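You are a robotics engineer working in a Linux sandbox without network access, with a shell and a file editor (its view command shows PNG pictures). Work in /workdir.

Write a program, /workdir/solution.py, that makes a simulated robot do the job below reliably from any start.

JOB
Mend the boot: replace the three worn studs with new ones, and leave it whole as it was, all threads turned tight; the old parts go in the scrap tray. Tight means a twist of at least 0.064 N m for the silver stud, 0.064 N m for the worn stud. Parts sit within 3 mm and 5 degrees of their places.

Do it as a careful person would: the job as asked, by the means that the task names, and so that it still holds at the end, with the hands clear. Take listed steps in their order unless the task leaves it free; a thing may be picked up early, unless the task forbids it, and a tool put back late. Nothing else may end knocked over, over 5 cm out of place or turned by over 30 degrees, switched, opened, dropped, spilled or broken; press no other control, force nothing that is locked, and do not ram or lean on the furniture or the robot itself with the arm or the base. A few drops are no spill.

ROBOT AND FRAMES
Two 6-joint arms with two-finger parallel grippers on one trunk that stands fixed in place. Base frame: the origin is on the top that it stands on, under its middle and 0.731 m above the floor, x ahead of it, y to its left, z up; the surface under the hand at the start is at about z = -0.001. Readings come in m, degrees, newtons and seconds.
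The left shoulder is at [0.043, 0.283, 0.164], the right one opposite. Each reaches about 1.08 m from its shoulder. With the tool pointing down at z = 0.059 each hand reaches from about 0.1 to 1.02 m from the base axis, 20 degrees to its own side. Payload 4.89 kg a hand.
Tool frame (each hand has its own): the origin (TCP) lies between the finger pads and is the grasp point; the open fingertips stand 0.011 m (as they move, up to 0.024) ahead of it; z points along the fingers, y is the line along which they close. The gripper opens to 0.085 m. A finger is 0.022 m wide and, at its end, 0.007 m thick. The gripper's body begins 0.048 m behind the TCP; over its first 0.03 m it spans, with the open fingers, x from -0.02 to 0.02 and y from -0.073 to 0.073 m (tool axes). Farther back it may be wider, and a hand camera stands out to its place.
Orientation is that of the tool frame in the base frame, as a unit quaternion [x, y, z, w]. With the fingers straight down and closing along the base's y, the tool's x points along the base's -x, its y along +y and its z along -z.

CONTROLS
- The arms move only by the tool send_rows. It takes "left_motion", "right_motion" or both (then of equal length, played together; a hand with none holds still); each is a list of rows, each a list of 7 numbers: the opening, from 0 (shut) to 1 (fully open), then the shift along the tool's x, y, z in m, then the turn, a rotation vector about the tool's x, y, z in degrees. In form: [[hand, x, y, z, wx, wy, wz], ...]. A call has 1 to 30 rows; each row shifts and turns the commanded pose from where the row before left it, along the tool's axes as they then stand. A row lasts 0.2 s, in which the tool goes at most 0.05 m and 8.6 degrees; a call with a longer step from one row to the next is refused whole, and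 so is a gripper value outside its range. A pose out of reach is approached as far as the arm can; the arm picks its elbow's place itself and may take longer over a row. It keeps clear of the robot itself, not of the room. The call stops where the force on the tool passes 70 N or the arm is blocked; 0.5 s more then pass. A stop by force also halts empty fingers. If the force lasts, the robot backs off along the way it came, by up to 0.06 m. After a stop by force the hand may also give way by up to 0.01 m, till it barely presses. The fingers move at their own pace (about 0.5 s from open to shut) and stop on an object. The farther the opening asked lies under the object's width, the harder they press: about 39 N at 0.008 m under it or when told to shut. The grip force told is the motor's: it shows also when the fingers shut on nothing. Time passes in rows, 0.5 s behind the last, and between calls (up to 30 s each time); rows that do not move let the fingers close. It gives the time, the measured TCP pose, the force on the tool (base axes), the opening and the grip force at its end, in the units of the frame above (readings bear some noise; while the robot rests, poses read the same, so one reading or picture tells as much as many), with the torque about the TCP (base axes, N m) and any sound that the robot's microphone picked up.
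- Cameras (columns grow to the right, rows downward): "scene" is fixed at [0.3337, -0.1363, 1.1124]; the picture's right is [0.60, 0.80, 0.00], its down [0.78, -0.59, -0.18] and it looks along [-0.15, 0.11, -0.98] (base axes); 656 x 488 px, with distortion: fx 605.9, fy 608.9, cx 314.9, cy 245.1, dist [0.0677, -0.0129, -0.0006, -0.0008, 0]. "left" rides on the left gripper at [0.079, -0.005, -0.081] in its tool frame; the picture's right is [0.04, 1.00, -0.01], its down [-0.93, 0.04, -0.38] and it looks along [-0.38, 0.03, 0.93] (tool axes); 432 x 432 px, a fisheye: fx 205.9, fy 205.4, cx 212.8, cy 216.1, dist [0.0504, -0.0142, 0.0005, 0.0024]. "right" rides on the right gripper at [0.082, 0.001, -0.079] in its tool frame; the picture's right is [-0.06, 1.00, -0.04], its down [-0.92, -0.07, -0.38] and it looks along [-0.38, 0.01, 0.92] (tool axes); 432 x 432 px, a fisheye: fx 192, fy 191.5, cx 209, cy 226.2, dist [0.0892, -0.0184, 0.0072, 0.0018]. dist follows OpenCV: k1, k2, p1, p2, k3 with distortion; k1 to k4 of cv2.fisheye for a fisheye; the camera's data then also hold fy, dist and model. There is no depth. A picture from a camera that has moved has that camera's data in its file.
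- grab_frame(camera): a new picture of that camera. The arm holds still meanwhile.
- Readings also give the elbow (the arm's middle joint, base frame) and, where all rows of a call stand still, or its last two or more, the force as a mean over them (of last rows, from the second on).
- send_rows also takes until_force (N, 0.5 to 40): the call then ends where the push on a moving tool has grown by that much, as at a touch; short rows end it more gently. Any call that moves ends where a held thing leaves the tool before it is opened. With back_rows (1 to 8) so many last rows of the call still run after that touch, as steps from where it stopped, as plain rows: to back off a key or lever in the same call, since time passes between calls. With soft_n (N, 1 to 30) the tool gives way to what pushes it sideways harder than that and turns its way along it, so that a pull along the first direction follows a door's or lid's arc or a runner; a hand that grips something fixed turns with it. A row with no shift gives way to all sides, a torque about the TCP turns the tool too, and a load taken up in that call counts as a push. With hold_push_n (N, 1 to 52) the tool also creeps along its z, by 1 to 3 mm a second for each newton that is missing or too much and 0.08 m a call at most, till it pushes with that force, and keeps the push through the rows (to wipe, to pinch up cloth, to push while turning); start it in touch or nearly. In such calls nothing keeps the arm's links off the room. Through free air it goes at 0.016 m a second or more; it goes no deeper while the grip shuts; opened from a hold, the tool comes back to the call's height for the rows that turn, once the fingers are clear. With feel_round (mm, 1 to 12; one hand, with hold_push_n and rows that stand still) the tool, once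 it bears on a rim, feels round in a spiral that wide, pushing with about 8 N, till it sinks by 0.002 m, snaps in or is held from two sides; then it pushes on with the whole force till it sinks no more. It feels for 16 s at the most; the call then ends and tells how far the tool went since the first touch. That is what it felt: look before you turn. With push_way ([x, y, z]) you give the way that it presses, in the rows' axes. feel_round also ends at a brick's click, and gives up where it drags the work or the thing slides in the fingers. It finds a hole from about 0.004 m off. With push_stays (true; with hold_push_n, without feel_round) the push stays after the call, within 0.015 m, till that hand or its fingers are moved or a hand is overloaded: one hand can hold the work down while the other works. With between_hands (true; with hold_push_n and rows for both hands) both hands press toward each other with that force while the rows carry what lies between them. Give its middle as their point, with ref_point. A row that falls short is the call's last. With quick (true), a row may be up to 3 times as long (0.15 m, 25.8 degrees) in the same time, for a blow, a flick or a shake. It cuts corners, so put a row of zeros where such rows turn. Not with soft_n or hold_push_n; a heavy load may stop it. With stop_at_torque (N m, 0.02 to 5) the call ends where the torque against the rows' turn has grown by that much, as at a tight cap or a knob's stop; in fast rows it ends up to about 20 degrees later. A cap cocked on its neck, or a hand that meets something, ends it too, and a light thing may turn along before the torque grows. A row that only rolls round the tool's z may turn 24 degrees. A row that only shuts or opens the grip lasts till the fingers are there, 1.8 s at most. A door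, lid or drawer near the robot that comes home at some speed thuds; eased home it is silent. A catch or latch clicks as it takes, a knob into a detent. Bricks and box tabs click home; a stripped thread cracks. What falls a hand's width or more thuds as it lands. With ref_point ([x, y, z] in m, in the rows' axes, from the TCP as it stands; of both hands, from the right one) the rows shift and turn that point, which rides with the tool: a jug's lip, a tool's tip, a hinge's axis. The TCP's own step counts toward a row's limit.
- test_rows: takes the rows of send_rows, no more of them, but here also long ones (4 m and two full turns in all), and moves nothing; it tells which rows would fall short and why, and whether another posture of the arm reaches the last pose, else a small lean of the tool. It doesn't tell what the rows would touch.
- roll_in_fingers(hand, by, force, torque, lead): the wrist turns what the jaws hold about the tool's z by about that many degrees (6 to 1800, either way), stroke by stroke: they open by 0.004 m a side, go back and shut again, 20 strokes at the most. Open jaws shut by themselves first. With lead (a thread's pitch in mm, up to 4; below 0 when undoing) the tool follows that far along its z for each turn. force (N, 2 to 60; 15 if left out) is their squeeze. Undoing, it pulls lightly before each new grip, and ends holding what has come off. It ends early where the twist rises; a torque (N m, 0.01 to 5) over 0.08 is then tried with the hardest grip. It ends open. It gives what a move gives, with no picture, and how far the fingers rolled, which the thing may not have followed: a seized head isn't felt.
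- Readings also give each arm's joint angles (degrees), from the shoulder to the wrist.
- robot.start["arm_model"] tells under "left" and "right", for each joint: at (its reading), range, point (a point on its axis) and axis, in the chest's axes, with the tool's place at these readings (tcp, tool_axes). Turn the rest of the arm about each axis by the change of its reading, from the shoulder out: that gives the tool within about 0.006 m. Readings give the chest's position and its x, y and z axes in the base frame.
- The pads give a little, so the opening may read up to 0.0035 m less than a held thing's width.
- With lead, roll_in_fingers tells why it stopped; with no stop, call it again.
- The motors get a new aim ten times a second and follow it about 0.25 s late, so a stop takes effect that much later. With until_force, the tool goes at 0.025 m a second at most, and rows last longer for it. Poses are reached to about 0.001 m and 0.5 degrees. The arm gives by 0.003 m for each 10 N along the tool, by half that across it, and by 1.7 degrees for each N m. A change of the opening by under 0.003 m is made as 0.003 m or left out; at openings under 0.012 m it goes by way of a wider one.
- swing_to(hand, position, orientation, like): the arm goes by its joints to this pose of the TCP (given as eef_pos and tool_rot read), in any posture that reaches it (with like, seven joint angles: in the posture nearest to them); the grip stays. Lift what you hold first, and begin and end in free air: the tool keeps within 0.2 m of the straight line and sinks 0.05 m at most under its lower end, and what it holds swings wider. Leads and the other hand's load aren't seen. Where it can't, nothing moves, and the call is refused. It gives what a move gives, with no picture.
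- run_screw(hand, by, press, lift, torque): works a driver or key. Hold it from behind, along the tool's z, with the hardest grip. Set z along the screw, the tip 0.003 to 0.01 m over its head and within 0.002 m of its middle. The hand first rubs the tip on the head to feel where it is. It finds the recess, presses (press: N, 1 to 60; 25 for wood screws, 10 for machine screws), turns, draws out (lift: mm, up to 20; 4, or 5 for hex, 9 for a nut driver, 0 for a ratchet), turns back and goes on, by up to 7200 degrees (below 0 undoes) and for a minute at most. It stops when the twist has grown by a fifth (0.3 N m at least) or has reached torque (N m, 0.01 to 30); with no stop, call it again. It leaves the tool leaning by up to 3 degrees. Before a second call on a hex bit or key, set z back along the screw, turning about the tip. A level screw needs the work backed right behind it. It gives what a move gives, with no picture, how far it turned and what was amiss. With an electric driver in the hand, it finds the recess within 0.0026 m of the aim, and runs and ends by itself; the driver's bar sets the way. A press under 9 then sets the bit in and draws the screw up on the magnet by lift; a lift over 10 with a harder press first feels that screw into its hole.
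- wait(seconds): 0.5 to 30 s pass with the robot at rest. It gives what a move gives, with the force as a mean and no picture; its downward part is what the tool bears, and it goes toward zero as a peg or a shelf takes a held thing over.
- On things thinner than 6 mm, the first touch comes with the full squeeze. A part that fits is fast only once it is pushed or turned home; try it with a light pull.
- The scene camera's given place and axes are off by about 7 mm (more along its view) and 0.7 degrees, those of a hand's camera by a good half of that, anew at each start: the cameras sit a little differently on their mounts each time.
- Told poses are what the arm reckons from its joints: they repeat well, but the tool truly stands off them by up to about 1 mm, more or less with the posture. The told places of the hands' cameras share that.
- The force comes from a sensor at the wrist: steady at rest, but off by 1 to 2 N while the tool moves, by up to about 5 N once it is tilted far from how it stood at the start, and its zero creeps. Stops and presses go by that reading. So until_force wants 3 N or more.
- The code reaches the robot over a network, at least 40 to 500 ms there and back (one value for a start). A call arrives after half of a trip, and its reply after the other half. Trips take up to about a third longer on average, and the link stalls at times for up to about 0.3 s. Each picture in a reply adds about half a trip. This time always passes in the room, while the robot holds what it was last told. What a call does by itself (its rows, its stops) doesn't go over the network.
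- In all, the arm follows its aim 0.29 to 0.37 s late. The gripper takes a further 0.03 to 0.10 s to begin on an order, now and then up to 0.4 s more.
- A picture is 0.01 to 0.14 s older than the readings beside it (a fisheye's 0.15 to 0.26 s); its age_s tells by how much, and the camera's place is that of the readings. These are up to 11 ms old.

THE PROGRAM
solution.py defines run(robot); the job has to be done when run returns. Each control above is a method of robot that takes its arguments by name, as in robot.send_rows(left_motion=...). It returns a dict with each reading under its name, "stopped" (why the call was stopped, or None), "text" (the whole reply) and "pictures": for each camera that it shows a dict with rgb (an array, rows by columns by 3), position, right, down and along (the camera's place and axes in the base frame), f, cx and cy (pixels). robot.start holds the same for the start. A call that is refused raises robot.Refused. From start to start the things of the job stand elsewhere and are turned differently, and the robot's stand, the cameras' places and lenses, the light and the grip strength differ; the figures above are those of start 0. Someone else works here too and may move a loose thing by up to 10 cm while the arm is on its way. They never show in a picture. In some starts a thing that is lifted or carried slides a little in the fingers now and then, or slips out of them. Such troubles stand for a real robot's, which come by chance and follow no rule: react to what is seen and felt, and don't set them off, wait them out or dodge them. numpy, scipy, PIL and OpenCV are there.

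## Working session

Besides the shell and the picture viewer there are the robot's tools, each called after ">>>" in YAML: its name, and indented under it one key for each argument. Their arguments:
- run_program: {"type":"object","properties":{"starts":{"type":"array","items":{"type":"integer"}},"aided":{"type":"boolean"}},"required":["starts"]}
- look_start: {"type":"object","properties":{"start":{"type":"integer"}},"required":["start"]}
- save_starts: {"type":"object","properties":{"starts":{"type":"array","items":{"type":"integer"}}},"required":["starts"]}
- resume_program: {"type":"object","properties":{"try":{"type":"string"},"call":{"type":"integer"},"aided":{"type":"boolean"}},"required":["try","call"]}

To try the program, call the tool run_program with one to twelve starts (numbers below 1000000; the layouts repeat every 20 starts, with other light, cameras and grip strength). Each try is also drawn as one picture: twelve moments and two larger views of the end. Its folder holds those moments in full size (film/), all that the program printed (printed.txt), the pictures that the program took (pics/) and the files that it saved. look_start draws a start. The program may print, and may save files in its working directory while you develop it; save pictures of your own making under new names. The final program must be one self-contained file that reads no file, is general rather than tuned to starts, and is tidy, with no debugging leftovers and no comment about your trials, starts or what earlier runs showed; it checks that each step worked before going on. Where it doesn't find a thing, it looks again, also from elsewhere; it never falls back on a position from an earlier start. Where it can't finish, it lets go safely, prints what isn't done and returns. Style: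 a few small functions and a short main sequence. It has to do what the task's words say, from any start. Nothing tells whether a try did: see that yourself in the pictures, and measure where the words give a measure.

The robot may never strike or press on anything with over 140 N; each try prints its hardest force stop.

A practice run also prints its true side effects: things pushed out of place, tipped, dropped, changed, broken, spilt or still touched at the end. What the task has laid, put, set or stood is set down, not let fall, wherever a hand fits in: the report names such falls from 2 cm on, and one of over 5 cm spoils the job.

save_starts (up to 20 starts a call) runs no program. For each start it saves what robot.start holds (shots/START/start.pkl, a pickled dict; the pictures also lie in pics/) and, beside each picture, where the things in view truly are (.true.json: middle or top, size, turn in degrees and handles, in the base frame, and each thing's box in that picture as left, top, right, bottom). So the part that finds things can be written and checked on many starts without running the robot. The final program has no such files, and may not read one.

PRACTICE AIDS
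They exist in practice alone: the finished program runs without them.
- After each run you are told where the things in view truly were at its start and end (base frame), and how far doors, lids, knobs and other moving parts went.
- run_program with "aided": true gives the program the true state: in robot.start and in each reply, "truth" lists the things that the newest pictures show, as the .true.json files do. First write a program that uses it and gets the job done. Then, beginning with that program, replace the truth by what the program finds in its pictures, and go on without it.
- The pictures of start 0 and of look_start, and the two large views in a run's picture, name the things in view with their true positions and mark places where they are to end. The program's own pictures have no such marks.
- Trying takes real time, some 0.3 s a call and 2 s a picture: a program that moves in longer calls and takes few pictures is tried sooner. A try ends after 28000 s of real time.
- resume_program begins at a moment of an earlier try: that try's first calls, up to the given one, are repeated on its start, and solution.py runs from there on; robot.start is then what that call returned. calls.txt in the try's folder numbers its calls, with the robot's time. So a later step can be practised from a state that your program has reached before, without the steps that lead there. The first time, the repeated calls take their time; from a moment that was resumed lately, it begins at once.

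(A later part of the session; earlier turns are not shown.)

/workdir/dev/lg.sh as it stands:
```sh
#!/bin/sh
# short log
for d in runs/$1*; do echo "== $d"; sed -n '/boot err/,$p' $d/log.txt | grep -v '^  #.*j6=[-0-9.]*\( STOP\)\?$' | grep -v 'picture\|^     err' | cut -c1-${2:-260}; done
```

>>> run_program:
  starts: [0,2,6,10,12,18]
  aided: true

```text
start 0: the program ran to its end; ended at 624 s after 692 calls; force stops 0; side effects: none; picture: runs/025_start0/film.png
truly, at the start (base frame, m): silver stud middle [0.16, -0.243, 0.006], turned -74.0 degrees; silver stud middle [0.302, 0.173, 0.152], turned -87.0 degrees; silver stud middle [0.258, 0.045, 0.152], turned -87.0 degrees; silver stud middle [0.248, -0.186, 0.023], turned -38.0 degrees; silver stud middle [0.154, -0.125, 0.006], turned -16.0 degrees; silver stud middle [0.31, -0.013, 0.152], turned -87.0 degrees; worn stud middle [0.261, 0.171, 0.152], turned -87.0 degrees; worn stud middle [0.316, 0.047, 0.152], turned -87.0 degrees; worn stud middle [0.264, -0.015, 0.152], turned -87.0 degrees; scrap tray top [0.386, -0.136, 0.003], turned -119.0 degrees; rugby boot middle [0.286, 0.074, 0.072], turned -87.0 degrees
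truly, at the end (base frame, m): silver stud middle [0.263, 0.171, 0.156], turned 79.0 degrees; silver stud middle [0.304, 0.173, 0.152], turned -88.0 degrees; silver stud middle [0.259, 0.045, 0.152], turned -88.0 degrees; silver stud middle [0.248, -0.186, 0.023], turned -39.0 degrees; silver stud middle [0.258, -0.139, 0.023], turned -9.0 degrees; silver stud middle [0.31, -0.013, 0.152], turned -88.0 degrees; worn stud middle [0.394, -0.119, 0.015], turned 90.0 degrees; worn stud middle [0.317, 0.047, 0.152], turned -88.0 degrees; worn stud middle [0.264, -0.015, 0.152], turned -88.0 degrees; scrap tray top [0.386, -0.136, 0.003], turned -119.0 degrees; rugby boot middle [0.287, 0.074, 0.072], turned -88.0 degrees

start 2: the program ran to its end; ended at 607 s after 818 calls; force stops 0; side effects: none; picture: runs/025_start2/film.png
truly, at the start (base frame, m): silver stud middle [0.137, -0.179, 0.006], turned 25.0 degrees; silver stud middle [0.272, 0.164, 0.152], turned -91.0 degrees; silver stud middle [0.221, 0.038, 0.152], turned -91.0 degrees; silver stud middle [0.196, -0.208, 0.023], turned -155.0 degrees; silver stud middle [0.257, -0.276, 0.006], turned 9.0 degrees; silver stud middle [0.27, -0.022, 0.152], turned -91.0 degrees; worn stud middle [0.231, 0.164, 0.152], turned -91.0 degrees; worn stud middle [0.279, 0.037, 0.152], turned -91.0 degrees; worn stud middle [0.224, -0.022, 0.152], turned -91.0 degrees; scrap tray top [0.302, -0.155, 0.003], turned -85.0 degrees; rugby boot middle [0.251, 0.066, 0.072], turned -91.0 degrees
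truly, at the end (base frame, m): silver stud middle [0.231, 0.164, 0.156], turned 76.0 degrees; silver stud middle [0.272, 0.163, 0.152], turned -91.0 degrees; silver stud middle [0.222, 0.038, 0.152], turned -90.0 degrees; silver stud middle [0.196, -0.208, 0.023], turned -156.0 degrees; silver stud middle [0.196, -0.161, 0.023], turned -10.0 degrees; silver stud middle [0.27, -0.023, 0.152], turned -91.0 degrees; worn stud middle [0.302, -0.175, 0.015], turned 59.0 degrees; worn stud middle [0.28, 0.037, 0.152], turned -91.0 degrees; worn stud middle [0.224, -0.022, 0.152], turned -91.0 degrees; scrap tray top [0.302, -0.155, 0.003], turned -85.0 degrees; rugby boot middle [0.251, 0.066, 0.072], turned -91.0 degrees

start 6: the program ran to its end; ended at 620 s after 699 calls; force stops 0; side effects: none; picture: runs/025_start6/film.png
truly, at the start (base frame, m): silver stud middle [0.119, -0.007, 0.006], turned -16.0 degrees; silver stud middle [0.283, 0.17, 0.151], turned -95.0 degrees; silver stud middle [0.224, 0.049, 0.151], turned -95.0 degrees; silver stud middle [0.187, -0.181, 0.022], turned -10.0 degrees; silver stud middle [0.123, -0.243, 0.006], turned 151.0 degrees; silver stud middle [0.268, -0.015, 0.151], turned -95.0 degrees; worn stud middle [0.243, 0.174, 0.151], turned -95.0 degrees; worn stud middle [0.282, 0.044, 0.151], turned -95.0 degrees; worn stud middle [0.222, -0.011, 0.151], turned -95.0 degrees; scrap tray top [0.314, -0.206, 0.002], turned -84.0 degrees; rugby boot middle [0.255, 0.074, 0.072], turned -95.0 degrees; scrap tray middle [0.314, -0.206, 0.009], turned -84.0 degrees
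truly, at the end (base frame, m): silver stud middle [0.199, -0.134, 0.022], turned -90.0 degrees; silver stud middle [0.283, 0.17, 0.151], turned -94.0 degrees; silver stud middle [0.224, 0.049, 0.151], turned -94.0 degrees; silver stud middle [0.187, -0.181, 0.022], turned -10.0 degrees; silver stud middle [0.242, 0.174, 0.155], turned 78.0 degrees; silver stud middle [0.268, -0.015, 0.151], turned -94.0 degrees; worn stud middle [0.31, -0.186, 0.014], turned 120.0 degrees; worn stud middle [0.282, 0.044, 0.151], turned -94.0 degrees; worn stud middle [0.222, -0.011, 0.151], turned -94.0 degrees; scrap tray top [0.314, -0.206, 0.002], turned -84.0 degrees; rugby boot middle [0.255, 0.075, 0.072], turned -94.0 degrees

start 10: the program ran to its end; ended at 709 s after 751 calls; force stops 0; side effects: none; picture: runs/025_start10/film.png
truly, at the start (base frame, m): silver stud middle [0.085, -0.153, 0.005], turned -149.0 degrees; silver stud middle [0.203, 0.116, 0.151], turned -86.0 degrees; silver stud middle [0.163, -0.013, 0.151], turned -86.0 degrees; silver stud middle [0.141, -0.26, 0.021], turned 48.0 degrees; silver stud middle [0.084, -0.113, 0.005], turned 71.0 degrees; silver stud middle [0.216, -0.069, 0.151], turned -86.0 degrees; worn stud middle [0.162, 0.113, 0.151], turned -86.0 degrees; worn stud middle [0.221, -0.009, 0.151], turned -86.0 degrees; worn stud middle [0.17, -0.073, 0.151], turned -86.0 degrees; scrap tray top [0.272, -0.252, 0.001], turned -85.0 degrees; scrap tray middle [0.272, -0.252, 0.008], turned -85.0 degrees
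truly, at the end (base frame, m): silver stud middle [0.135, -0.213, 0.021], turned -9.0 degrees; silver stud middle [0.203, 0.116, 0.151], turned -86.0 degrees; silver stud middle [0.163, -0.013, 0.151], turned -86.0 degrees; silver stud middle [0.142, -0.261, 0.021], turned 49.0 degrees; silver stud middle [0.162, 0.113, 0.151], turned -148.0 degrees; silver stud middle [0.216, -0.069, 0.151], turned -86.0 degrees; worn stud middle [0.267, -0.234, 0.013], turned 119.0 degrees; worn stud middle [0.221, -0.009, 0.151], turned -86.0 degrees; worn stud middle [0.17, -0.073, 0.151], turned -86.0 degrees; scrap tray top [0.272, -0.252, 0.001], turned -85.0 degrees; rugby boot middle [0.19, 0.017, 0.071], turned -86.0 degrees; scrap tray middle [0.272, -0.252, 0.008], turned -85.0 degrees; stud block middle [0.142, -0.261, 0.006], turned -82.0 degrees

start 12: the program ran to its end; ended at 748 s after 773 calls; force stops 0; side effects: none; picture: runs/025_start12/film.png
truly, at the start (base frame, m): silver stud middle [0.141, -0.17, 0.002], turned 123.0 degrees; silver stud middle [0.288, 0.176, 0.148], turned -93.0 degrees; silver stud middle [0.232, 0.053, 0.148], turned -93.0 degrees; silver stud middle [0.19, -0.178, 0.018], turned 87.0 degrees; silver stud middle [0.225, -0.193, 0.002], turned -109.0 degrees; silver stud middle [0.278, -0.01, 0.148], turned -93.0 degrees; worn stud middle [0.247, 0.178, 0.148], turned -93.0 degrees; worn stud middle [0.29, 0.05, 0.148], turned -93.0 degrees; worn stud middle [0.232, -0.007, 0.148], turned -93.0 degrees; scrap tray top [0.331, -0.2, -0.002], turned -105.0 degrees; rugby boot middle [0.262, 0.079, 0.068], turned -93.0 degrees
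truly, at the end (base frame, m): silver stud middle [0.247, 0.178, 0.152], turned 78.0 degrees; silver stud middle [0.288, 0.176, 0.148], turned -93.0 degrees; silver stud middle [0.232, 0.053, 0.148], turned -93.0 degrees; silver stud middle [0.191, -0.179, 0.018], turned 87.0 degrees; silver stud middle [0.194, -0.131, 0.018], turned -159.0 degrees; silver stud middle [0.278, -0.01, 0.148], turned -93.0 degrees; worn stud middle [0.335, -0.182, 0.01], turned 120.0 degrees; worn stud middle [0.29, 0.05, 0.148], turned -93.0 degrees; worn stud middle [0.232, -0.007, 0.148], turned -93.0 degrees; scrap tray top [0.331, -0.201, -0.002], turned -105.0 degrees; rugby boot middle [0.262, 0.079, 0.068], turned -93.0 degrees

start 18: the program ran to its end; ended at 747 s after 725 calls; force stops 0; side effects: none; picture: runs/025_start18/film.png
truly, at the start (base frame, m): silver stud middle [0.204, -0.312, 0.0], turned 155.0 degrees; silver stud middle [0.308, 0.192, 0.145], turned -98.0 degrees; silver stud middle [0.241, 0.074, 0.145], turned -98.0 degrees; silver stud middle [0.186, -0.158, 0.016], turned -171.0 degrees; silver stud middle [0.133, 0.029, 0.0], turned 178.0 degrees; silver stud middle [0.281, 0.008, 0.145], turned -98.0 degrees; worn stud middle [0.268, 0.198, 0.145], turned -98.0 degrees; worn stud middle [0.299, 0.066, 0.145], turned -98.0 degrees; worn stud middle [0.236, 0.014, 0.145], turned -98.0 degrees; scrap tray top [0.326, -0.139, -0.004], turned -103.0 degrees
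truly, at the end (base frame, m): silver stud middle [0.163, -0.116, 0.016], turned -161.0 degrees; silver stud middle [0.307, 0.192, 0.145], turned -98.0 degrees; silver stud middle [0.241, 0.074, 0.145], turned -98.0 degrees; silver stud middle [0.187, -0.158, 0.016], turned -170.0 degrees; silver stud middle [0.267, 0.198, 0.149], turned 145.0 degrees; silver stud middle [0.281, 0.008, 0.145], turned -98.0 degrees; worn stud middle [0.328, -0.115, 0.008], turned 90.0 degrees; worn stud middle [0.298, 0.066, 0.145], turned -98.0 degrees; worn stud middle [0.236, 0.014, 0.145], turned -98.0 degrees; scrap tray top [0.327, -0.139, -0.004], turned -103.0 degrees; rugby boot middle [0.274, 0.098, 0.066], turned -98.0 degrees
```

```bash
cd /workdir && dev/lg.sh 025_start0 220 | head -150
```

```text
== runs/025_start0
boot err
  seat 0 0.95 [ 0.0004 -0.0004  0.009 ] 30 [-0.003   0.0045  0.    ] 0.0 True
  seat 1 0.73 [0.0006 0.0001 0.009 ] 32 [-0.0054 -0.0041  0.    ] 0.0 False
  seat 2 0.66 [-0.0005 -0.0026  0.009 ] 52 [-0.0031 -0.0055 -0.    ] 0.01 False
  seat 3 0.96 [-0.0002  0.0003  0.009 ] 29 [ 0.0026 -0.0014  0.    ] 0.0 True
  seat 4 0.97 [-0.0001  0.      0.009 ] 29 [-0.0005 -0.0033  0.    ] 0.0 True
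  seat 5 0.76 [ 0.0001 -0.0002  0.009 ] 29 [0.0054 0.0045 0.    ] 0.0 False
  block [0.   0.49 0.  ] [np.float64(0.33), np.float64(0.56), np.float64(0.27)]
  examine [ 0.1529 -0.1255  0.0069] -16 0 0.8 0.02
  examine [ 0.2388 -0.2302  0.0249] -106 21 0.2 0.01
  examine [ 0.1603 -0.2423  0.0069] -74 0 0.75 0.01
  examine [ 0.1601 -0.2425  0.0069] -74 0 0.81 0.01
  pick 0.0 yaw 0 cost 1.0 touch -0.0001
  width 0.0177
STATE ['worn', 'fitted', 'fitted', 'worn', 'worn', 'fitted'] {1} 2
  examine [ 0.1592 -0.2387  0.0069] -30 0 0.83 0.02
  pick 20.0 yaw -180 cost 0 touch 0.0001
  width 0.0177
  hole [0.001  0.0005 0.    ] 1.72 tilt 70.0 0.0177
  hop 0 [-0.1 -0.4 -3.2]
STATE ['worn', 'fitted', 'fitted', 'worn', 'worn', 'fitted'] {0, 1} 1
  examine [ 0.1523 -0.1252  0.0069] -16 0 0.81 0.01
  pick 20.0 yaw -180 cost 0 touch -0.0002
  width 0.0177
  hole [ 0.0014 -0.0006 -0.    ] 1.61 tilt 70.0 0.0177
  hop 0 [-0.4 -0.3 -3.3]
STATE ['worn', 'fitted', 'fitted', 'worn', 'worn', 'fitted'] {0, 1, 2} 0
  seat 0 0.95 [ 0.0002 -0.0001  0.009 ] 30 [ 0.0032 -0.0016  0.    ] 0.0 True
  pull -6.0
  pull -5.6
  pull -5.8
  pull -8.4
  pull -5.7
  pull -8.8
  pull -5.8
  pull -0.4
  tray 0.0067000307257606
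STATE ['empty', 'fitted', 'fitted', 'worn', 'worn', 'fitted'] {0, 1, 2} 0
  seat 0 0.59 [-0.0003  0.0004  0.009 ] 44 [0.0004 0.0001 0.    ] 0.82 False
  new [-0.0016 -0.0004  0.009 ] 0.75
  mouth -0.0008999878579678822
  pushed -0.0001
  turned -0.001
  pull -2.2
Setback: the thread did not take
  pull -11.2
  seat 0 0.71 [0.0036 0.0008 0.009 ] 10 [-0.0036 -0.003  -0.    ] 0.1 False
  seat 1 0.83 [0.0024 0.0003 0.009 ] 29 [-0.0024 -0.0047  0.    ] 0.06 False
  seat 2 0.74 [0.0015 0.0011 0.009 ] 29 [-0.0065 -0.0013  0.    ] 0.0 False
  seat 3 0.94 [0.0006 0.0005 0.009 ] 30 [-0.0053 -0.0001  0.    ] 0.03 True
  seat 4 0.94 [0.     0.0005 0.009 ] 29 [ 0.0007 -0.0025  0.    ] 0.0 True
  seat 5 0.81 [0.0004 0.     0.009 ] 29 [ 0.0054 -0.0041  0.    ] 0.0 False
  block [0.   0.44 0.45] [np.float64(0.28), np.float64(0.58), np.float64(0.54)]
  examine [0.0143 0.3746 0.0069] 45 90 0.61 0.3
  examine [0.013  0.3751 0.0069] 36 90 0.61 0.27
  examine [0.0129 0.3752 0.0069] 38 90 0.5 0.28
  examine [0.0171 0.3764 0.0069] 7 90 0.54 0.3
  examine [0.0165 0.3745 0.0069] 23 90 0.47 0.27
  examine [0.0161 0.3767 0.0069] 26 90 0.62 0.29
Setback: a stud lies where the fingers do not fit
  seat 0 0.71 [ 0.0028 -0.0006  0.009 ] 15 [-0.0043 -0.0036 -0.    ] 0.08 False
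  seat 1 0.73 [0.0021 0.0002 0.009 ] 28 [-0.0007 -0.0053 -0.    ] 0.08 False
  seat 2 0.82 [0.0012 0.0011 0.009 ] 30 [-0.0057 -0.0024  0.    ] 0.0 False
  seat 3 0.97 [0.0006 0.0006 0.009 ] 29 [-0.0026 -0.0044  0.    ] 0.04 True
  seat 4 0.97 [-0.0002  0.0006  0.009 ] 30 [-0.0036  0.0002  0.    ] 0.0 True
  seat 5 0.78 [ 0.0002 -0.0001  0.009 ] 29 [0.0062 0.0036 0.    ] 0.0 False
  block [0.   0.44 0.43] [np.float64(0.27), np.float64(0.51), np.float64(0.54)]
  examine [0.0126 0.3741 0.0069] 28 90 0.54 0.26
  examine [0.0166 0.3764 0.0069] 18 90 0.6 0.3
  examine [0.0126 0.3732 0.0069] 45 90 0.63 0.25
  examine [0.0161 0.3768 0.0069] 32 90 0.61 0.31
  examine [0.0135 0.3747 0.0069] 46 90 0.55 0.26
  examine [0.0126 0.3738 0.0069] 43 90 0.62 0.27
Setback: a stud lies where the fingers do not fit
  seat 0 0.64 [ 0.0029 -0.0027  0.009 ] 48 [-0.0047 -0.0035  0.    ] 0.09 False
  seat 1 0.75 [0.0022 0.0002 0.009 ] 30 [-0.0042 -0.0047  0.    ] 0.03 False
  seat 2 0.74 [0.0016 0.0008 0.009 ] 30 [-0.0054 -0.0018  0.    ] 0.0 False
  seat 3 0.94 [0.0006 0.0005 0.009 ] 27 [-0.0026 -0.0043 -0.    ] 0.05 True
  seat 4 0.96 [0.     0.0008 0.009 ] 29 [-0.0023 -0.0047 -0.    ] 0.01 True
  seat 5 0.78 [0.0003 0.     0.009 ] 30 [-0.0042 -0.0051  0.    ] 0.05 False
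  block [0.   0.44 0.43] [np.float64(0.31), np.float64(0.55), np.float64(0.58)]
  examine [0.0125 0.3739 0.0069] 39 90 0.6 0.28
  examine [0.0141 0.3766 0.0069] 29 90 0.59 0.3
  examine [0.0139 0.3759 0.0069] 51 90 0.64 0.28
  examine [0.0126 0.3743 0.0069] 38 90 0.67 0.27
  examine [0.0167 0.375  0.0069] 35 90 0.56 0.3
  examine [0.0133 0.3755 0.0069] 49 90 0.59 0.27
Setback: a stud lies where the fingers do not fit
Traceback (most recent call last):
  File "solution.py", line 1268, in run
    try: _run(robot)
         ~~~~^^^^^^^
  File "solution.py", line 1214, in run
    view(arm, bench, TOUR[0] * (1 - Z), TOUR[0][2])
    ~~~~^^^^^^^^^^^^^^^^^^^^^^^^^^^^^^^^^^^^^^^^^^^
  File "solution.py", line 724, in view
  File "solution.py", line 50, in need
    raise Setback(complaint)
<run_path>.Setback: the camera has no clear way
```

```bash
cd /workdir && for s in 2 6 10 12 18; do dev/lg.sh 025_start$s 220 | awk '/Setback/{n++} n<1{print} n==1{print; m++; if(m>2) exit}' | grep -v 'seat [1-5]\|STATE'; done
```

```text
== runs/025_start2
boot err
  seat 0 0.97 [ 0.     -0.0001  0.009 ] 30 [0.002  0.0033 0.    ] 0.0 True
  block [0.   0.46 0.  ] [np.float64(0.34), np.float64(0.5), np.float64(0.42)]
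  examine [ 0.2551 -0.2762  0.0064] 10 0 0.77 0.02
  examine [ 0.1349 -0.1799  0.0064] 24 0 0.73 0.03
  examine [ 0.1351 -0.1799  0.0064] 26 0 0.69 0.0
  pick 20.0 yaw -180 cost 0 touch 0.0001
  width 0.0177
  hole [ 0. -0. -0.] 1.7 tilt 70.0 0.0177
  hop 0 [ 0.   0.1 -3.2]
  examine [ 0.2554 -0.2759  0.0064] 10 0 0.73 0.01
  pick 20.0 yaw -180 cost 0 touch -0.0001
  width 0.0177
  hole [ 0.0003 -0.0003 -0.    ] 1.69 tilt 70.0 0.0177
  hop 0 [-0.6 -0.7 -3.2]
  seat 0 0.96 [ 0.0002 -0.0001  0.009 ] 31 [ 0.0016 -0.0022  0.    ] 0.0 True
  pull -5.7
  pull -4.7
  pull -7.6
  pull -5.8
  pull -8.8
  pull -6.0
  pull -8.5
  pull -0.2
  tray 0.007899970632613891
  seat 0 0.59 [ 0.0018 -0.0027  0.009 ] 1 [ 0.0002 -0.     -0.    ] 0.77 False
  new [-0.0006 -0.0017  0.009 ] 0.79
  mouth 0.0011999714413987173
  pushed -0.0018
  turned -0.0025
  pull -1.1
Setback: the thread did not take
  pull -9.0
  seat 0 0.61 [ 0.0013 -0.0004  0.009 ] 14 [-0.0049  0.0051  0.    ] 0.0 False
== runs/025_start6
boot err
  seat 0 0.94 [0.0003 0.0002 0.009 ] 31 [-0.0052  0.0002  0.    ] 0.02 True
  block [0.   0.44 0.  ] [np.float64(0.3), np.float64(0.46), np.float64(0.3)]
  examine [ 0.1239 -0.2437  0.0057] 150 0 0.74 0.05
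  examine [ 0.1165 -0.0061  0.0057] -17 0 0.65 0.04
  examine [ 0.1165 -0.0061  0.0057] -16 0 0.68 0.0
  pick 15.0 yaw 60 cost 2.88 touch -0.0001
  width 0.0215
  examine [ 0.0984 -0.1208  0.0057] -17 0 0.78 0.02
  pick 20.0 yaw -180 cost 0 touch 0.0001
  width 0.0175
  #125 t=161.7/128 l30  p=[0.109, -0.1238, 0.1096] F=[-0.1, -0.4, -0.7] Tz=0.0 w=0.0125 gf=0.0 j6=-135.2 STOP >> stopped in row 4 (left hand): the held thing left the tool; the commanded pose is now the measured one
Setback: stopped in row 4 (left hand): the held thing left the tool; the commanded pose is now the measured one
  seat 0 0.97 [0.0003 0.     0.009 ] 31 [-0.0032 -0.0043 -0.    ] 0.02 True
== runs/025_start10
boot err
  seat 0 0.95 [0.     0.0001 0.009 ] 30 [-0.0004  0.0038  0.    ] 0.0 True
  block [0.   0.53 0.  ] [np.float64(0.31), np.float64(0.55), np.float64(0.36)]
  examine [ 0.0862 -0.1524  0.0051] -150 0 0.75 0.03
  examine [ 0.0834 -0.1146  0.0051] 70 0 0.69 0.04
  examine [ 0.0836 -0.1148  0.0051] 70 0 0.76 0.01
  pick 15.0 yaw -180 cost 1.38 touch -0.0
  width 0.0176
  examine [ 0.3398 -0.1489  0.0051] 91 0 0.77 0.01
  pick 20.0 yaw -180 cost 0 touch -0.0
  width 0.0176
  hole [-0.0007  0.      0.    ] 1.27 tilt 70.0 0.0176
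  hop 0 [ 0.2 -0.  -3.2]
  examine [ 0.0862 -0.1524  0.0051] -149 0 0.76 0.01
  pick 20.0 yaw -180 cost 0 touch -0.0002
  width 0.0176
  hole [-0.0002 -0.0013 -0.    ] 1.43 tilt 70.0 0.0176
  hop 0 [-0.2 -0.4 -3.3]
  seat 0 0.96 [0.     0.0003 0.009 ] 29 [ 0.0018 -0.0018  0.    ] 0.0 True
  pull -5.4
  pull -5.9
  pull -5.6
  pull -9.0
  pull -6.0
  pull -6.1
  pull -8.1
  pull -0.0
  tray 0.007001169116211375
  seat 0 0.59 [-0.0003 -0.0001  0.009 ] 13 [-0.0002  0.0002  0.    ] 0.83 False
  new [ 0.0021 -0.0008  0.009 ] 0.64
  mouth -0.0006988329918024005
  pushed -0.0001
  turned -0.001
  pull -5.1
  #248 t=466.1/426 l28 {'stop_at_torque': 0.06} p=[0.1624, 0.1129, 0.1697] F=[1.2, -0.5, 0.5] Tz=-0.08 w=0.0152 gf=22.0 j6=120.7 STOP >> stopped in row 3 (left hand): the torque grew by the amount asked; the commanded po
  stop -0.08 -1.53 -120.7
  #249 t=467.4/427 l20 {'stop_at_torque': 0.1} p=[0.1623, 0.1129, 0.1698] F=[0.4, 0.5, 0.4] Tz=-0.1 w=0.0152 gf=21.8 j6=118.3 STOP >> stopped in row 3 (left hand): the torque grew by the amount asked; the commanded pose 
  twist -0.1 -118.3
  #250 t=468.3/429 l26 {'stop_at_torque': 0.06} p=[0.1623, 0.1129, 0.1697] F=[0.5, 0.0, 1.2] Tz=-0.11 w=0.0152 gf=21.9 j6=116.6 STOP >> stopped in row 2 (left hand): the torque grew by the amount asked; the commanded pos
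  stop -0.11 -2.32 -116.6
  #251 t=469.3/430 l20 {'stop_at_torque': 0.1} p=[0.1623, 0.1129, 0.1697] F=[1.3, 0.7, -0.1] Tz=-0.1 w=0.0152 gf=21.3 j6=115.6 STOP >> stopped in row 3 (left hand): the torque grew by the amount asked; the commanded pose
  twist -0.1 -115.6
  #252 t=470.2/431 l26 {'stop_at_torque': 0.06} p=[0.1623, 0.1129, 0.1697] F=[1.3, -0.5, 1.0] Tz=-0.11 w=0.0152 gf=21.6 j6=114.3 STOP >> stopped in row 2 (left hand): the torque grew by the amount asked; the commanded po
  stop -0.11 -3.1 -114.3
  #253 t=471.3/433 l20 {'stop_at_torque': 0.1} p=[0.1623, 0.1129, 0.1697] F=[1.5, -0.2, 0.5] Tz=-0.1 w=0.0152 gf=21.9 j6=113.2 STOP >> stopped in row 3 (left hand): the torque grew by the amount asked; the commanded pose
  twist -0.1 -113.2
  #254 t=472.2/434 l26 {'stop_at_torque': 0.06} p=[0.1623, 0.1129, 0.1697] F=[1.3, 0.1, 1.0] Tz=-0.11 w=0.0152 gf=21.7 j6=111.5 STOP >> stopped in row 2 (left hand): the torque grew by the amount asked; the commanded pos
  stop -0.11 -3.87 -111.5
  #255 t=473.2/436 l20 {'stop_at_torque': 0.1} p=[0.1623, 0.1129, 0.1697] F=[0.7, 0.0, 0.1] Tz=-0.12 w=0.0152 gf=22.0 j6=110.4 STOP >> stopped in row 3 (left hand): the torque grew by the amount asked; the commanded pose
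  twist -0.12 -110.4
  #256 t=474.2/437 l26 {'stop_at_torque': 0.06} p=[0.1622, 0.1129, 0.1697] F=[1.0, 0.0, 0.7] Tz=-0.09 w=0.0152 gf=22.3 j6=108.8 STOP >> stopped in row 2 (left hand): the torque grew by the amount asked; the commanded pos
  stop -0.09 -4.64 -108.8
  #257 t=475.1/438 l20 {'stop_at_torque': 0.1} p=[0.1622, 0.1128, 0.1697] F=[0.7, 0.1, 0.8] Tz=-0.06 w=0.0152 gf=22.2 j6=108.3 STOP >> stopped in row 3 (left hand): the torque grew by the amount asked; the commanded pose
  twist -0.06 -108.3
  #258 t=476.0/439 l25 {'stop_at_torque': 0.06} p=[0.1622, 0.1129, 0.1697] F=[1.0, 0.7, 0.3] Tz=-0.02 w=0.0157 gf=22.6 j6=107.0 STOP >> stopped in row 2 (left hand): the torque grew by the amount asked; the commanded pos
  stop -0.02 -5.4 -107.0
  #259 t=477.0/440 l20 {'stop_at_torque': 0.1} p=[0.1622, 0.1129, 0.1697] F=[0.9, -0.1, 0.3] Tz=0.0 w=0.0157 gf=22.4 j6=107.3 STOP >> stopped in row 3 (left hand): the torque grew by the amount asked; the commanded pose 
  twist 0.0 -107.3
  #260 t=477.8/441 l25 {'stop_at_torque': 0.06} p=[0.1622, 0.1129, 0.1696] F=[0.6, 0.2, 0.3] Tz=0.02 w=0.0157 gf=22.7 j6=106.6 STOP >> stopped in row 2 (left hand): the torque grew by the amount asked; the commanded pose
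  stop 0.02 -6.15 -106.6
  #261 t=478.8/443 l20 {'stop_at_torque': 0.1} p=[0.1622, 0.1129, 0.1696] F=[1.6, 0.1, 0.2] Tz=0.05 w=0.0157 gf=22.4 j6=106.8 STOP >> stopped in row 2 (left hand): the torque grew by the amount asked; the commanded pose 
  twist 0.05 -106.8
  #262 t=479.6/444 l25 {'stop_at_torque': 0.06} p=[0.1622, 0.1129, 0.1696] F=[1.0, -0.2, 0.5] Tz=0.04 w=0.0157 gf=22.4 j6=106.5 STOP >> stopped in row 2 (left hand): the torque grew by the amount asked; the commanded pos
  stop 0.04 -6.91 -106.5
  #263 t=480.5/445 l20 {'stop_at_torque': 0.1} p=[0.1622, 0.1129, 0.1696] F=[0.5, -0.3, 0.5] Tz=0.04 w=0.0157 gf=22.9 j6=106.6 STOP >> stopped in row 2 (left hand): the torque grew by the amount asked; the commanded pose
  twist 0.04 -106.6
  #264 t=481.3/446 l25 {'stop_at_torque': 0.06} p=[0.1622, 0.1129, 0.1696] F=[0.9, -0.4, 0.4] Tz=0.04 w=0.0157 gf=23.3 j6=106.3 STOP >> stopped in row 2 (left hand): the torque grew by the amount asked; the commanded pos
  stop 0.04 -7.66 -106.3
  #265 t=482.3/447 l20 {'stop_at_torque': 0.1} p=[0.1622, 0.1129, 0.1696] F=[0.7, 0.5, 0.8] Tz=0.04 w=0.0157 gf=22.2 j6=106.5 STOP >> stopped in row 2 (left hand): the torque grew by the amount asked; the commanded pose 
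  twist 0.04 -106.5
  #266 t=483.1/448 l25 {'stop_at_torque': 0.06} p=[0.1623, 0.113, 0.1696] F=[0.5, 0.0, 0.5] Tz=0.05 w=0.0157 gf=22.7 j6=106.2 STOP >> stopped in row 2 (left hand): the torque grew by the amount asked; the commanded pose 
  stop 0.05 -8.42 -106.2
  #267 t=484.0/449 l20 {'stop_at_torque': 0.1} p=[0.1623, 0.113, 0.1696] F=[0.4, 0.0, 0.6] Tz=0.04 w=0.0157 gf=22.3 j6=106.3 STOP >> stopped in row 2 (left hand): the torque grew by the amount asked; the commanded pose i
  twist 0.04 -106.3
Setback: a stud would not come tight
  pull -5.7
  seat 0 0.68 [ 0.0017 -0.0021  0.009 ] 5 [-0.0051 -0.0044  0.    ] 0.0 False
== runs/025_start12
boot err
  seat 0 0.95 [0.0005 0.0003 0.009 ] 29 [-0.0036  0.0043  0.    ] 0.0 True
  block [0.   0.42 0.  ] [np.float64(0.26), np.float64(0.5), np.float64(0.35)]
  examine [ 0.2256 -0.1914  0.0021] -109 0 0.64 0.0
  examine [ 0.1853 -0.2287  0.0201] 15 90 0.22 0.03
  examine [ 0.1938 -0.1262  0.0201] 28 90 0.19 0.04
  examine [ 0.1419 -0.1716  0.0021] 123 0 0.71 0.04
  examine [ 0.1418 -0.1709  0.0021] 124 0 0.68 0.01
  pick 0.0 yaw -180 cost 1.36 touch 0.0
  width 0.0176
  examine [ 0.0997 -0.1813  0.0021] 60 0 0.59 0.01
  pick 20.0 yaw -180 cost 0 touch 0.0001
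  width 0.0176
  hole [ 0.0036 -0.0031  0.    ] 1.06 tilt 70.0 0.0176
  hop 0 [ 0.5 -0.3 -3.4]
  examine [ 0.2258 -0.1909  0.0021] -109 0 0.67 0.01
  pick 0.0 yaw -75 cost 2.86 touch -0.0006
  width 0.0243
  examine [ 0.2492 -0.2992  0.0021] -89 0 0.71 0.01
  pick 20.0 yaw -180 cost 0 touch -0.0001
  width 0.0176
  hole [-0.0009 -0.003  -0.    ] 1.85 tilt 70.0 0.0176
  hop 0 [ 0.4 -0.2 -3.2]
  seat 0 0.96 [0.0004 0.0005 0.009 ] 31 [-0.003  -0.0042 -0.    ] 0.05 True
  pull -5.9
  pull -5.8
  pull -5.9
  pull -8.9
  pull -8.2
  pull -6.2
  pull -8.8
  pull -0.1
  tray 0.00920106749108461
  seat 0 0.54 [0.0005 0.0008 0.009 ] 32 [ 0.0005  0.0001 -0.    ] 0.68 False
  new [0.0012 0.0008 0.009 ] 0.66
  mouth -0.00119892933370358
  pushed 0.0
  turned -0.0006
  pull -2.2
Setback: the thread did not take
  pull -11.6
  seat 0 0.63 [ 0.0017 -0.0001  0.009 ] 18 [-0.0055 -0.0026 -0.    ] 0.05 False
== runs/025_start18
boot err
  seat 0 0.94 [ 0.0001 -0.0001  0.009 ] 30 [0.0012 0.0044 0.    ] 0.0 True
  block [0.   0.48 0.  ] [np.float64(0.22), np.float64(0.56), np.float64(0.37)]
  examine [ 0.206  -0.3131  0.0002] 155 0 0.6 0.02
  examine [ 0.2062 -0.2033  0.0182] 24 90 0.26 0.05
  examine [0.1345 0.0294 0.0002] 178 0 0.61 0.02
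  examine [0.1345 0.0292 0.0002] 176 0 0.6 0.01
  pick 0.0 yaw 60 cost 2.5 touch -0.0005
  width 0.0216
  examine [0.1311 0.1229 0.0002] -165 0 0.66 0.02
  pick 20.0 yaw -180 cost 0 touch -0.0
  width 0.0177
  hole [-0.0006  0.0028 -0.    ] 1.28 tilt 70.0 0.0177
  hop 0 [-1.2  0.3 -1.7]
  examine [ 0.2054 -0.3133  0.0002] 156 0 0.66 0.01
  pick 20.0 yaw -180 cost 0 touch 0.0001
  width 0.0177
  hole [ 0.0001 -0.0012  0.    ] 1.88 tilt 70.0 0.0177
  hop 0 [-0.3  0.  -3.3]
  seat 0 0.91 [0.0001 0.     0.009 ] 28 [-0.0039 -0.004   0.    ] 0.0 True
  pull -5.2
  pull -6.5
  pull -5.0
  pull -7.7
  pull -8.4
  pull -7.8
  pull -8.0
  pull -0.3
  tray 0.0072010457719284375
  seat 0 0.59 [ 0.0003 -0.0003  0.009 ] 7 [-0.0003  0.0003 -0.    ] 0.68 False
  new [ 0.0022 -0.002   0.009 ] 0.74
  mouth -0.0006989520888114886
  pushed -0.0001
  turned -0.0009
  pull -2.5
Setback: the thread did not take
  pull -11.7
  seat 0 0.69 [-0.0024  0.0001  0.009 ] 35 [ 0.0054 -0.0024  0.    ] 0.02 False
```

```bash
cd /workdir && grep -n 'hop 0' runs/025_start0/log.txt; awk '/hop 0/{n++} n>=2{print} /Setback/{exit}' runs/025_start0/log.txt | cut -c1-200
```

```text
98:  hop 0 [-0.1 -0.4 -3.2]
118:  hop 0 [-0.4 -0.3 -3.3]
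  hop 0 [-0.4 -0.3 -3.3]
  #152 t=233.1/188 l1  p=[0.2771, -0.1424, 0.0353] F=[1.07, -2.84, 3.61] Tz=-0.39 w=0.0243 gf=0.1 j6=12.7
  #153 t=234.1/190 l1  p=[0.2771, -0.1424, 0.0354] F=[1.09, -2.85, 3.32] Tz=-0.36 w=0.0243 gf=0.0 j6=12.7
  #154 t=235.4/191 l3  p=[0.277, -0.1424, 0.0607] F=[1.2, -3.0, 2.9] Tz=-0.4 w=0.0243 gf=0.0 j6=12.8
STATE ['worn', 'fitted', 'fitted', 'worn', 'worn', 'fitted'] {0, 1, 2} 0
  #156 t=240.2/194 l18  p=[0.3039, 0.1129, 0.2167] F=[-0.04, -0.19, -0.32] Tz=0.02 w=0.0243 gf=0.0 j6=-28.4
  #158 picture inspect_seat/unscrew
  seat 0 0.95 [ 0.0002 -0.0001  0.009 ] 30 [ 0.0032 -0.0016  0.    ] 0.0 True
  #160 t=246.3/198 l20  p=[0.2603, 0.1709, 0.1954] F=[0.19, -0.3, 0.08] Tz=0.01 w=0.0243 gf=0.0 j6=-150.7
  #161 t=249.1/199 l10 {'until_force': 3.5} p=[0.2603, 0.1708, 0.1711] F=[-0.2, -0.4, 0.4] Tz=0.03 w=0.0243 gf=0.1 j6=-150.7
  #162 t=250.7/201 l3  p=[0.2602, 0.1706, 0.1711] F=[-0.21, -0.34, 0.51] Tz=0.01 w=0.0153 gf=21.0 j6=-150.4
  #163 t=254.4/206 l14  p=[0.2606, 0.1711, 0.1718] F=[0.7, 0.0, -0.1] Tz=-0.01 w=0.0153 gf=21.2 j6=164.9
  #164 t=255.9/208 l4  p=[0.2606, 0.1711, 0.1719] F=[1.07, -0.8, -5.87] Tz=0.0 w=0.0153 gf=21.4 j6=164.8
  pull -6.0
  #165 t=256.9/210 l1  p=[0.2606, 0.1711, 0.1719] F=[-0.3, -0.2, -0.1] Tz=0.0 w=0.0153 gf=21.1 j6=164.8
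  #166 t=258.1/210 l1  p=[0.2606, 0.1711, 0.1719] F=[0.03, -0.29, -0.27] Tz=0.01 w=0.0243 gf=0.0 j6=164.8
  #167 t=262.9/214 l18  p=[0.2606, 0.1706, 0.1717] F=[0.44, -1.01, -0.05] Tz=0.01 w=0.0153 gf=21.1 j6=-135.4
  #168 t=266.4/218 l13  p=[0.2607, 0.171, 0.1723] F=[0.6, 0.3, 0.5] Tz=-0.01 w=0.0153 gf=20.9 j6=165.2
  #169 t=268.0/220 l4  p=[0.2605, 0.1712, 0.1724] F=[0.81, -0.92, -5.54] Tz=0.01 w=0.0153 gf=21.2 j6=165.0
  pull -5.6
  #170 t=268.9/222 l1  p=[0.2605, 0.1712, 0.1724] F=[-0.6, -0.2, 0.3] Tz=0.01 w=0.0153 gf=21.5 j6=165.0
  #171 t=270.1/222 l1  p=[0.2605, 0.1712, 0.1723] F=[-0.24, -0.43, 0.24] Tz=0.01 w=0.0243 gf=0.0 j6=165.0
  #172 t=275.0/226 l18  p=[0.2606, 0.1707, 0.1722] F=[0.11, -0.85, 0.11] Tz=0.0 w=0.0153 gf=21.6 j6=-134.8
  #173 t=278.4/231 l13  p=[0.2606, 0.171, 0.1729] F=[-0.1, -0.7, 0.1] Tz=0.0 w=0.0153 gf=21.2 j6=165.1
  #174 t=279.9/233 l4  p=[0.2607, 0.171, 0.173] F=[0.84, -1.01, -5.77] Tz=0.01 w=0.0153 gf=21.4 j6=165.2
  pull -5.8
  #175 t=280.9/234 l1  p=[0.2607, 0.171, 0.173] F=[-0.5, -0.1, -0.1] Tz=0.01 w=0.0153 gf=21.5 j6=165.2
  #176 t=282.2/235 l1  p=[0.2607, 0.171, 0.1729] F=[0.01, -0.41, -0.09] Tz=0.02 w=0.0243 gf=0.0 j6=165.2
  #177 t=287.0/238 l18  p=[0.2606, 0.1706, 0.1727] F=[0.2, -0.62, 0.32] Tz=0.0 w=0.0153 gf=21.8 j6=-134.9
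  #178 t=290.4/243 l13  p=[0.2608, 0.171, 0.1734] F=[-0.5, -0.5, 0.2] Tz=-0.01 w=0.0153 gf=21.8 j6=164.7
  #179 t=292.0/245 l4  p=[0.2607, 0.1711, 0.1734] F=[0.94, -1.28, -8.37] Tz=0.0 w=0.0153 gf=21.2 j6=164.6
  pull -8.4
  #180 t=292.9/247 l1  p=[0.2608, 0.1711, 0.1734] F=[-1.1, -0.1, 0.1] Tz=0.0 w=0.0153 gf=21.2 j6=164.6
  #181 t=294.1/247 l1  p=[0.2608, 0.1711, 0.1734] F=[-0.46, -0.37, -0.07] Tz=0.01 w=0.0243 gf=0.0 j6=164.6
  #182 t=299.0/251 l18  p=[0.2609, 0.1708, 0.1737] F=[0.38, -0.64, 0.22] Tz=0.02 w=0.0153 gf=22.1 j6=-135.5
  #183 t=302.4/256 l13  p=[0.2607, 0.171, 0.1744] F=[-0.1, -0.4, 0.5] Tz=-0.01 w=0.0153 gf=21.8 j6=165.3
  #184 t=303.9/258 l4  p=[0.2607, 0.171, 0.1745] F=[0.69, -1.0, -5.65] Tz=0.0 w=0.0153 gf=21.3 j6=165.4
  pull -5.7
  #185 t=304.9/259 l1  p=[0.2607, 0.171, 0.1745] F=[-0.8, -0.3, 0.2] Tz=0.01 w=0.0153 gf=21.4 j6=165.4
  #186 t=305.9/260 l1  p=[0.2607, 0.171, 0.1745] F=[-0.19, -0.38, -0.01] Tz=-0.01 w=0.0243 gf=0.1 j6=165.4
  #187 t=310.8/263 l18  p=[0.2607, 0.1706, 0.1742] F=[0.28, -1.01, -0.03] Tz=-0.01 w=0.0153 gf=21.4 j6=-134.4
  #188 t=314.1/268 l13  p=[0.2607, 0.171, 0.1748] F=[-0.3, -0.8, 0.0] Tz=-0.01 w=0.0153 gf=21.5 j6=164.8
  #189 t=315.7/270 l4  p=[0.2607, 0.171, 0.1749] F=[1.01, -1.32, -8.73] Tz=0.01 w=0.0153 gf=21.2 j6=164.9
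  pull -8.8
  #190 t=316.7/271 l1  p=[0.2607, 0.171, 0.1749] F=[-0.9, 0.2, -0.2] Tz=0.0 w=0.0153 gf=21.1 j6=164.8
  #191 t=317.8/272 l1  p=[0.2607, 0.171, 0.1748] F=[-0.25, -0.26, -0.26] Tz=0.01 w=0.0243 gf=0.0 j6=164.8
  #192 t=322.7/275 l18  p=[0.2605, 0.1707, 0.1752] F=[0.34, -0.97, 0.08] Tz=0.01 w=0.0153 gf=21.5 j6=-135.3
  #193 t=326.1/280 l13  p=[0.2606, 0.1711, 0.1759] F=[0.1, -0.2, 0.6] Tz=-0.01 w=0.0153 gf=21.2 j6=164.8
  #194 t=327.7/282 l4  p=[0.2606, 0.1712, 0.176] F=[1.04, -0.92, -5.68] Tz=-0.02 w=0.0153 gf=21.9 j6=164.8
  pull -5.8
  #195 t=328.6/283 l1  p=[0.2606, 0.1712, 0.176] F=[-0.3, -0.3, 0.2] Tz=-0.01 w=0.0153 gf=21.4 j6=164.8
  #196 t=329.8/284 l1  p=[0.2606, 0.1712, 0.1759] F=[0.12, -0.44, -0.02] Tz=0.0 w=0.0243 gf=0.0 j6=164.8
  #197 t=334.8/287 l18  p=[0.2606, 0.1706, 0.1757] F=[0.35, -0.76, 0.1] Tz=0.01 w=0.0153 gf=21.1 j6=-135.1
  #198 t=338.1/292 l13  p=[0.2605, 0.1709, 0.1762] F=[0.2, -0.7, 0.3] Tz=0.01 w=0.0153 gf=21.8 j6=165.0
  #199 t=339.7/294 l4  p=[0.2604, 0.1709, 0.1789] F=[0.02, -0.14, -0.32] Tz=0.0 w=0.0153 gf=21.4 j6=165.0
  pull -0.4
  #200 t=341.1/295 l3  p=[0.2601, 0.1712, 0.2042] F=[0.0, -0.3, -0.3] Tz=-0.01 w=0.0153 gf=21.5 j6=165.0
  #202 t=347.6/302 l27  p=[0.4141, -0.0698, 0.1002] F=[0.11, -0.5, 0.19] Tz=0.02 w=0.0153 gf=21.2 j6=101.4
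  #204 picture view_box/inspect_tray
  #206 t=351.6/306 l8  p=[0.3951, -0.1188, 0.0522] F=[0.11, -0.67, -0.06] Tz=0.02 w=0.0153 gf=21.5 j6=106.0
  #207 t=353.8/308 l13 {'until_force': 3.5} p=[0.3948, -0.1191, 0.0337] F=[0.4, -0.8, 0.9] Tz=0.03 w=0.0153 gf=21.3 j6=106.0 STOP
  tray 0.0067000307257606
  #208 t=354.9/309 l1  p=[0.3948, -0.119, 0.0337] F=[0.27, -0.53, 0.39] Tz=0.02 w=0.0243 gf=0.2 j6=106.0
  #209 t=355.9/309 l1  p=[0.3948, -0.119, 0.0337] F=[0.2, -0.51, 0.36] Tz=0.02 w=0.0243 gf=0.1 j6=106.0
  #210 t=357.3/310 l3  p=[0.3948, -0.1189, 0.0587] F=[0.0, -0.3, -0.4] Tz=0.01 w=0.0243 gf=0.1 j6=106.0
STATE ['empty', 'fitted', 'fitted', 'worn', 'worn', 'fitted'] {0, 1, 2} 0
  #212 t=361.4/313 l15  p=[0.2909, 0.2381, 0.2171] F=[-0.18, 0.1, -0.26] Tz=0.01 w=0.0243 gf=0.0 j6=70.8
  #214 picture inspect_seat/fit_new
  seat 0 0.59 [-0.0003  0.0004  0.009 ] 44 [0.0004 0.0001 0.    ] 0.82 False
  #216 t=367.0/316 l16  p=[0.2668, -0.1655, 0.0882] F=[0.0, -0.5, 0.3] Tz=0.01 w=0.0243 gf=0.1 j6=117.7
  #218 picture fit_new
  new [-0.0016 -0.0004  0.009 ] 0.75
  #220 t=370.4/319 l6  p=[0.2364, -0.2324, 0.0677] F=[-0.09, -1.0, -0.26] Tz=0.02 w=0.0243 gf=0.1 j6=131.3
  #221 t=373.2/320 l10 {'until_force': 3.5} p=[0.2371, -0.2328, 0.0428] F=[0.4, -0.3, 0.4] Tz=0.02 w=0.0243 gf=0.0 j6=131.2
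  #222 t=374.7/322 l3  p=[0.2371, -0.2328, 0.0428] F=[0.32, -0.11, 0.42] Tz=0.02 w=0.0153 gf=21.8 j6=131.2
  #223 t=376.1/324 l3  p=[0.2369, -0.2322, 0.0677] F=[0.5, -0.3, -0.4] Tz=0.0 w=0.0153 gf=22.1 j6=131.2
  #225 t=382.9/331 l29  p=[0.2621, 0.1715, 0.2022] F=[0.32, -0.21, -0.04] Tz=0.01 w=0.0153 gf=21.0 j6=165.7
  #226 t=385.9/334 l14 {'until_force': 3.5} p=[0.2619, 0.172, 0.1769] F=[0.1, -0.2, 0.7] Tz=-0.01 w=0.0156 gf=21.2 j6=165.7 STOP
  mouth -0.0008999878579678822
  #227 t=387.7/337 l5 {'hold_push_n': 4} p=[0.262, 0.172, 0.1768] F=[-0.67, -0.17, 3.49] Tz=0.01 w=0.0153 gf=20.8 j6=165.7
  pushed -0.0001
  #228 t=391.7/343 l15 {'hold_push_n': 4} p=[0.262, 0.1713, 0.1759] F=[-0.7, 0.2, 3.5] Tz=0.03 w=0.0153 gf=20.3 j6=-164.8
  turned -0.001
  #229 t=393.3/345 l4  p=[0.262, 0.1713, 0.1759] F=[0.42, -0.51, -2.28] Tz=0.02 w=0.0153 gf=20.5 j6=-164.9
  pull -2.2
Setback: the thread did not take
```

```bash
cd /workdir && ls runs | cut -d_ -f1 | uniq -c | tr '\n' ' '; grep -l 'Tz=0.[2-5]' runs/00*/printed.txt runs/00*/log.txt 2>/dev/null; ls dev
```

```text
      1 002       1 003       1 004       1 005       1 006       1 007       1 008       1 009       1 010       1 011       4 012      12 013       1 014       6 015       6 016       4 017       1 018       1 019       1 020       4 021       4 022       6 023       1 024       6 025 base.py
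cam.py
collect.py
crop.py
e0.py
e1.py
e2.py
e3.py
ed.py
feas.py
lg.sh
lib.py
log.py
mkset.py
mont.py
tips.py
v.py
wrap.py
```

```bash
cd /workdir && for d in runs/00[2-9]* runs/01[01]*; do echo $d $(wc -l < $d/printed.txt) $(grep -ci 'torque' $d/printed.txt); done
```

```text
runs/002_start0 45 3
runs/003_start0 51 5
runs/004_start0 13 0
runs/005_start0 17 0
runs/006_start0 16 0
runs/007_start0 29 0
runs/008_start0 31 1
runs/009_start0 23 0
runs/010_start0 15 0
runs/011_start0 27 0
```

```bash
cd /workdir && tail -32 runs/003_start0/printed.txt | cut -c1-250; tail -22 runs/003_start0/calls.txt | cut -c1-250
```

```text
[move] t=22.6 pos=[0.2641, -0.0143, 0.1637] q=[-0.029, 1.0, -0.001, 0.001] F=[-0.4, -0.3, -1.6] T=[0.04, -0.07, 0.01] w=0.03 gf=0.0 stopped=None
    >> stops so far: 1
[grip] t=24.5 pos=[0.2642, -0.0151, 0.1638] q=[-0.029, 1.0, 0.001, 0.0] F=[-0.8, 0.3, -1.2] T=[-0.08, -0.06, 0.01] w=0.0195 gf=38.8 stopped=None
    >> stops so far: 1
[roll] t=37.4 pos=[0.2643, -0.0149, 0.1637] q=[-0.221, 0.975, 0.003, -0.001] F=[-0.1, 0.2, -1.4] T=[-0.02, -0.02, -0.01] w=0.0309 gf=0.1 stopped=the twist at the wrist rose to the torque asked for
    >> stops so far: 1 | fingers rolled: -7.0 | strokes: 2 | stopped: the twist at the wrist rose to the torque asked for
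clock: 37.4
left_eef_pos: [0.5831, 0.2189, 0.3446]
left_tool_rot: [0.0, 1.0, 0.0, 0.0]
left_ft_force: [-0.1, -0.1, 0.2]
left_mean force: [0.03, 0.01, 0.05]
left_wrist_torque: [0.01, 0.0, 0.01]
left_gripper_width: 0.0852
left_finger_force: 0.0
left_joint angles: [7.2, 7.0, 0.0, 82.9, 89.9, 90.0, 7.2]
left_elbow: [0.1111, 0.407, 0.586]
right_eef_pos: [0.2643, -0.0149, 0.1637]
right_tool_rot: [-0.221, 0.975, 0.003, -0.001]
right_ft_force: [-0.1, 0.2, -1.4]
right_mean force: [-0.23, 0.05, -1.21]
right_wrist_torque: [-0.02, -0.02, -0.01]
right_gripper_width: 0.0309
right_finger_force: 0.1
right_joint angles: [45.9, -1.9, 0.0, 119.8, 118.0, 89.7, 20.4]
right_elbow: [0.0451, -0.4251, 0.589]
chest position: [-0.0001, 0.0001, 0.164]
chest axes: [[1.0, 0.0, 0.0], [0.0, 1.0, 0.0], [0.0, 0.0, 1.0]]
stops so far: 1
fingers rolled: -7.0
strokes: 2
stopped: the twist at the wrist rose to the torque asked for
[{'name': 'silver stud', 'centre': [0.16, -0.243, 0.006], 'size': [0.015, 0.018, 0.024], 'yaw': -74.0, 'tilt': 90, 'foot_top_z': [-0.001, 0.014]}, {'name': 'silver stud', 'centre': [0.302, 0.173, 0.152], 'size': [0.015, 0.018, 0.024], 'yaw': -87.0, '
8 7.7 s grab_frame
9 8.9 s send_rows
10 10.3 s send_rows
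11 10.4 s grab_frame
12 11.4 s send_rows
13 11.4 s grab_frame
14 13.8 s send_rows
15 15.4 s send_rows
16 15.5 s grab_frame
17 16.7 s send_rows
18 17.6 s send_rows
19 17.7 s grab_frame
20 18.7 s send_rows
21 18.8 s grab_frame
22 21.5 s send_rows
23 21.6 s grab_frame
24 22.6 s send_rows
25 24.5 s send_rows
26 24.6 s grab_frame
27 37.4 s roll_in_fingers
28 37.5 s grab_frame
29 37.6 s grab_frame
```

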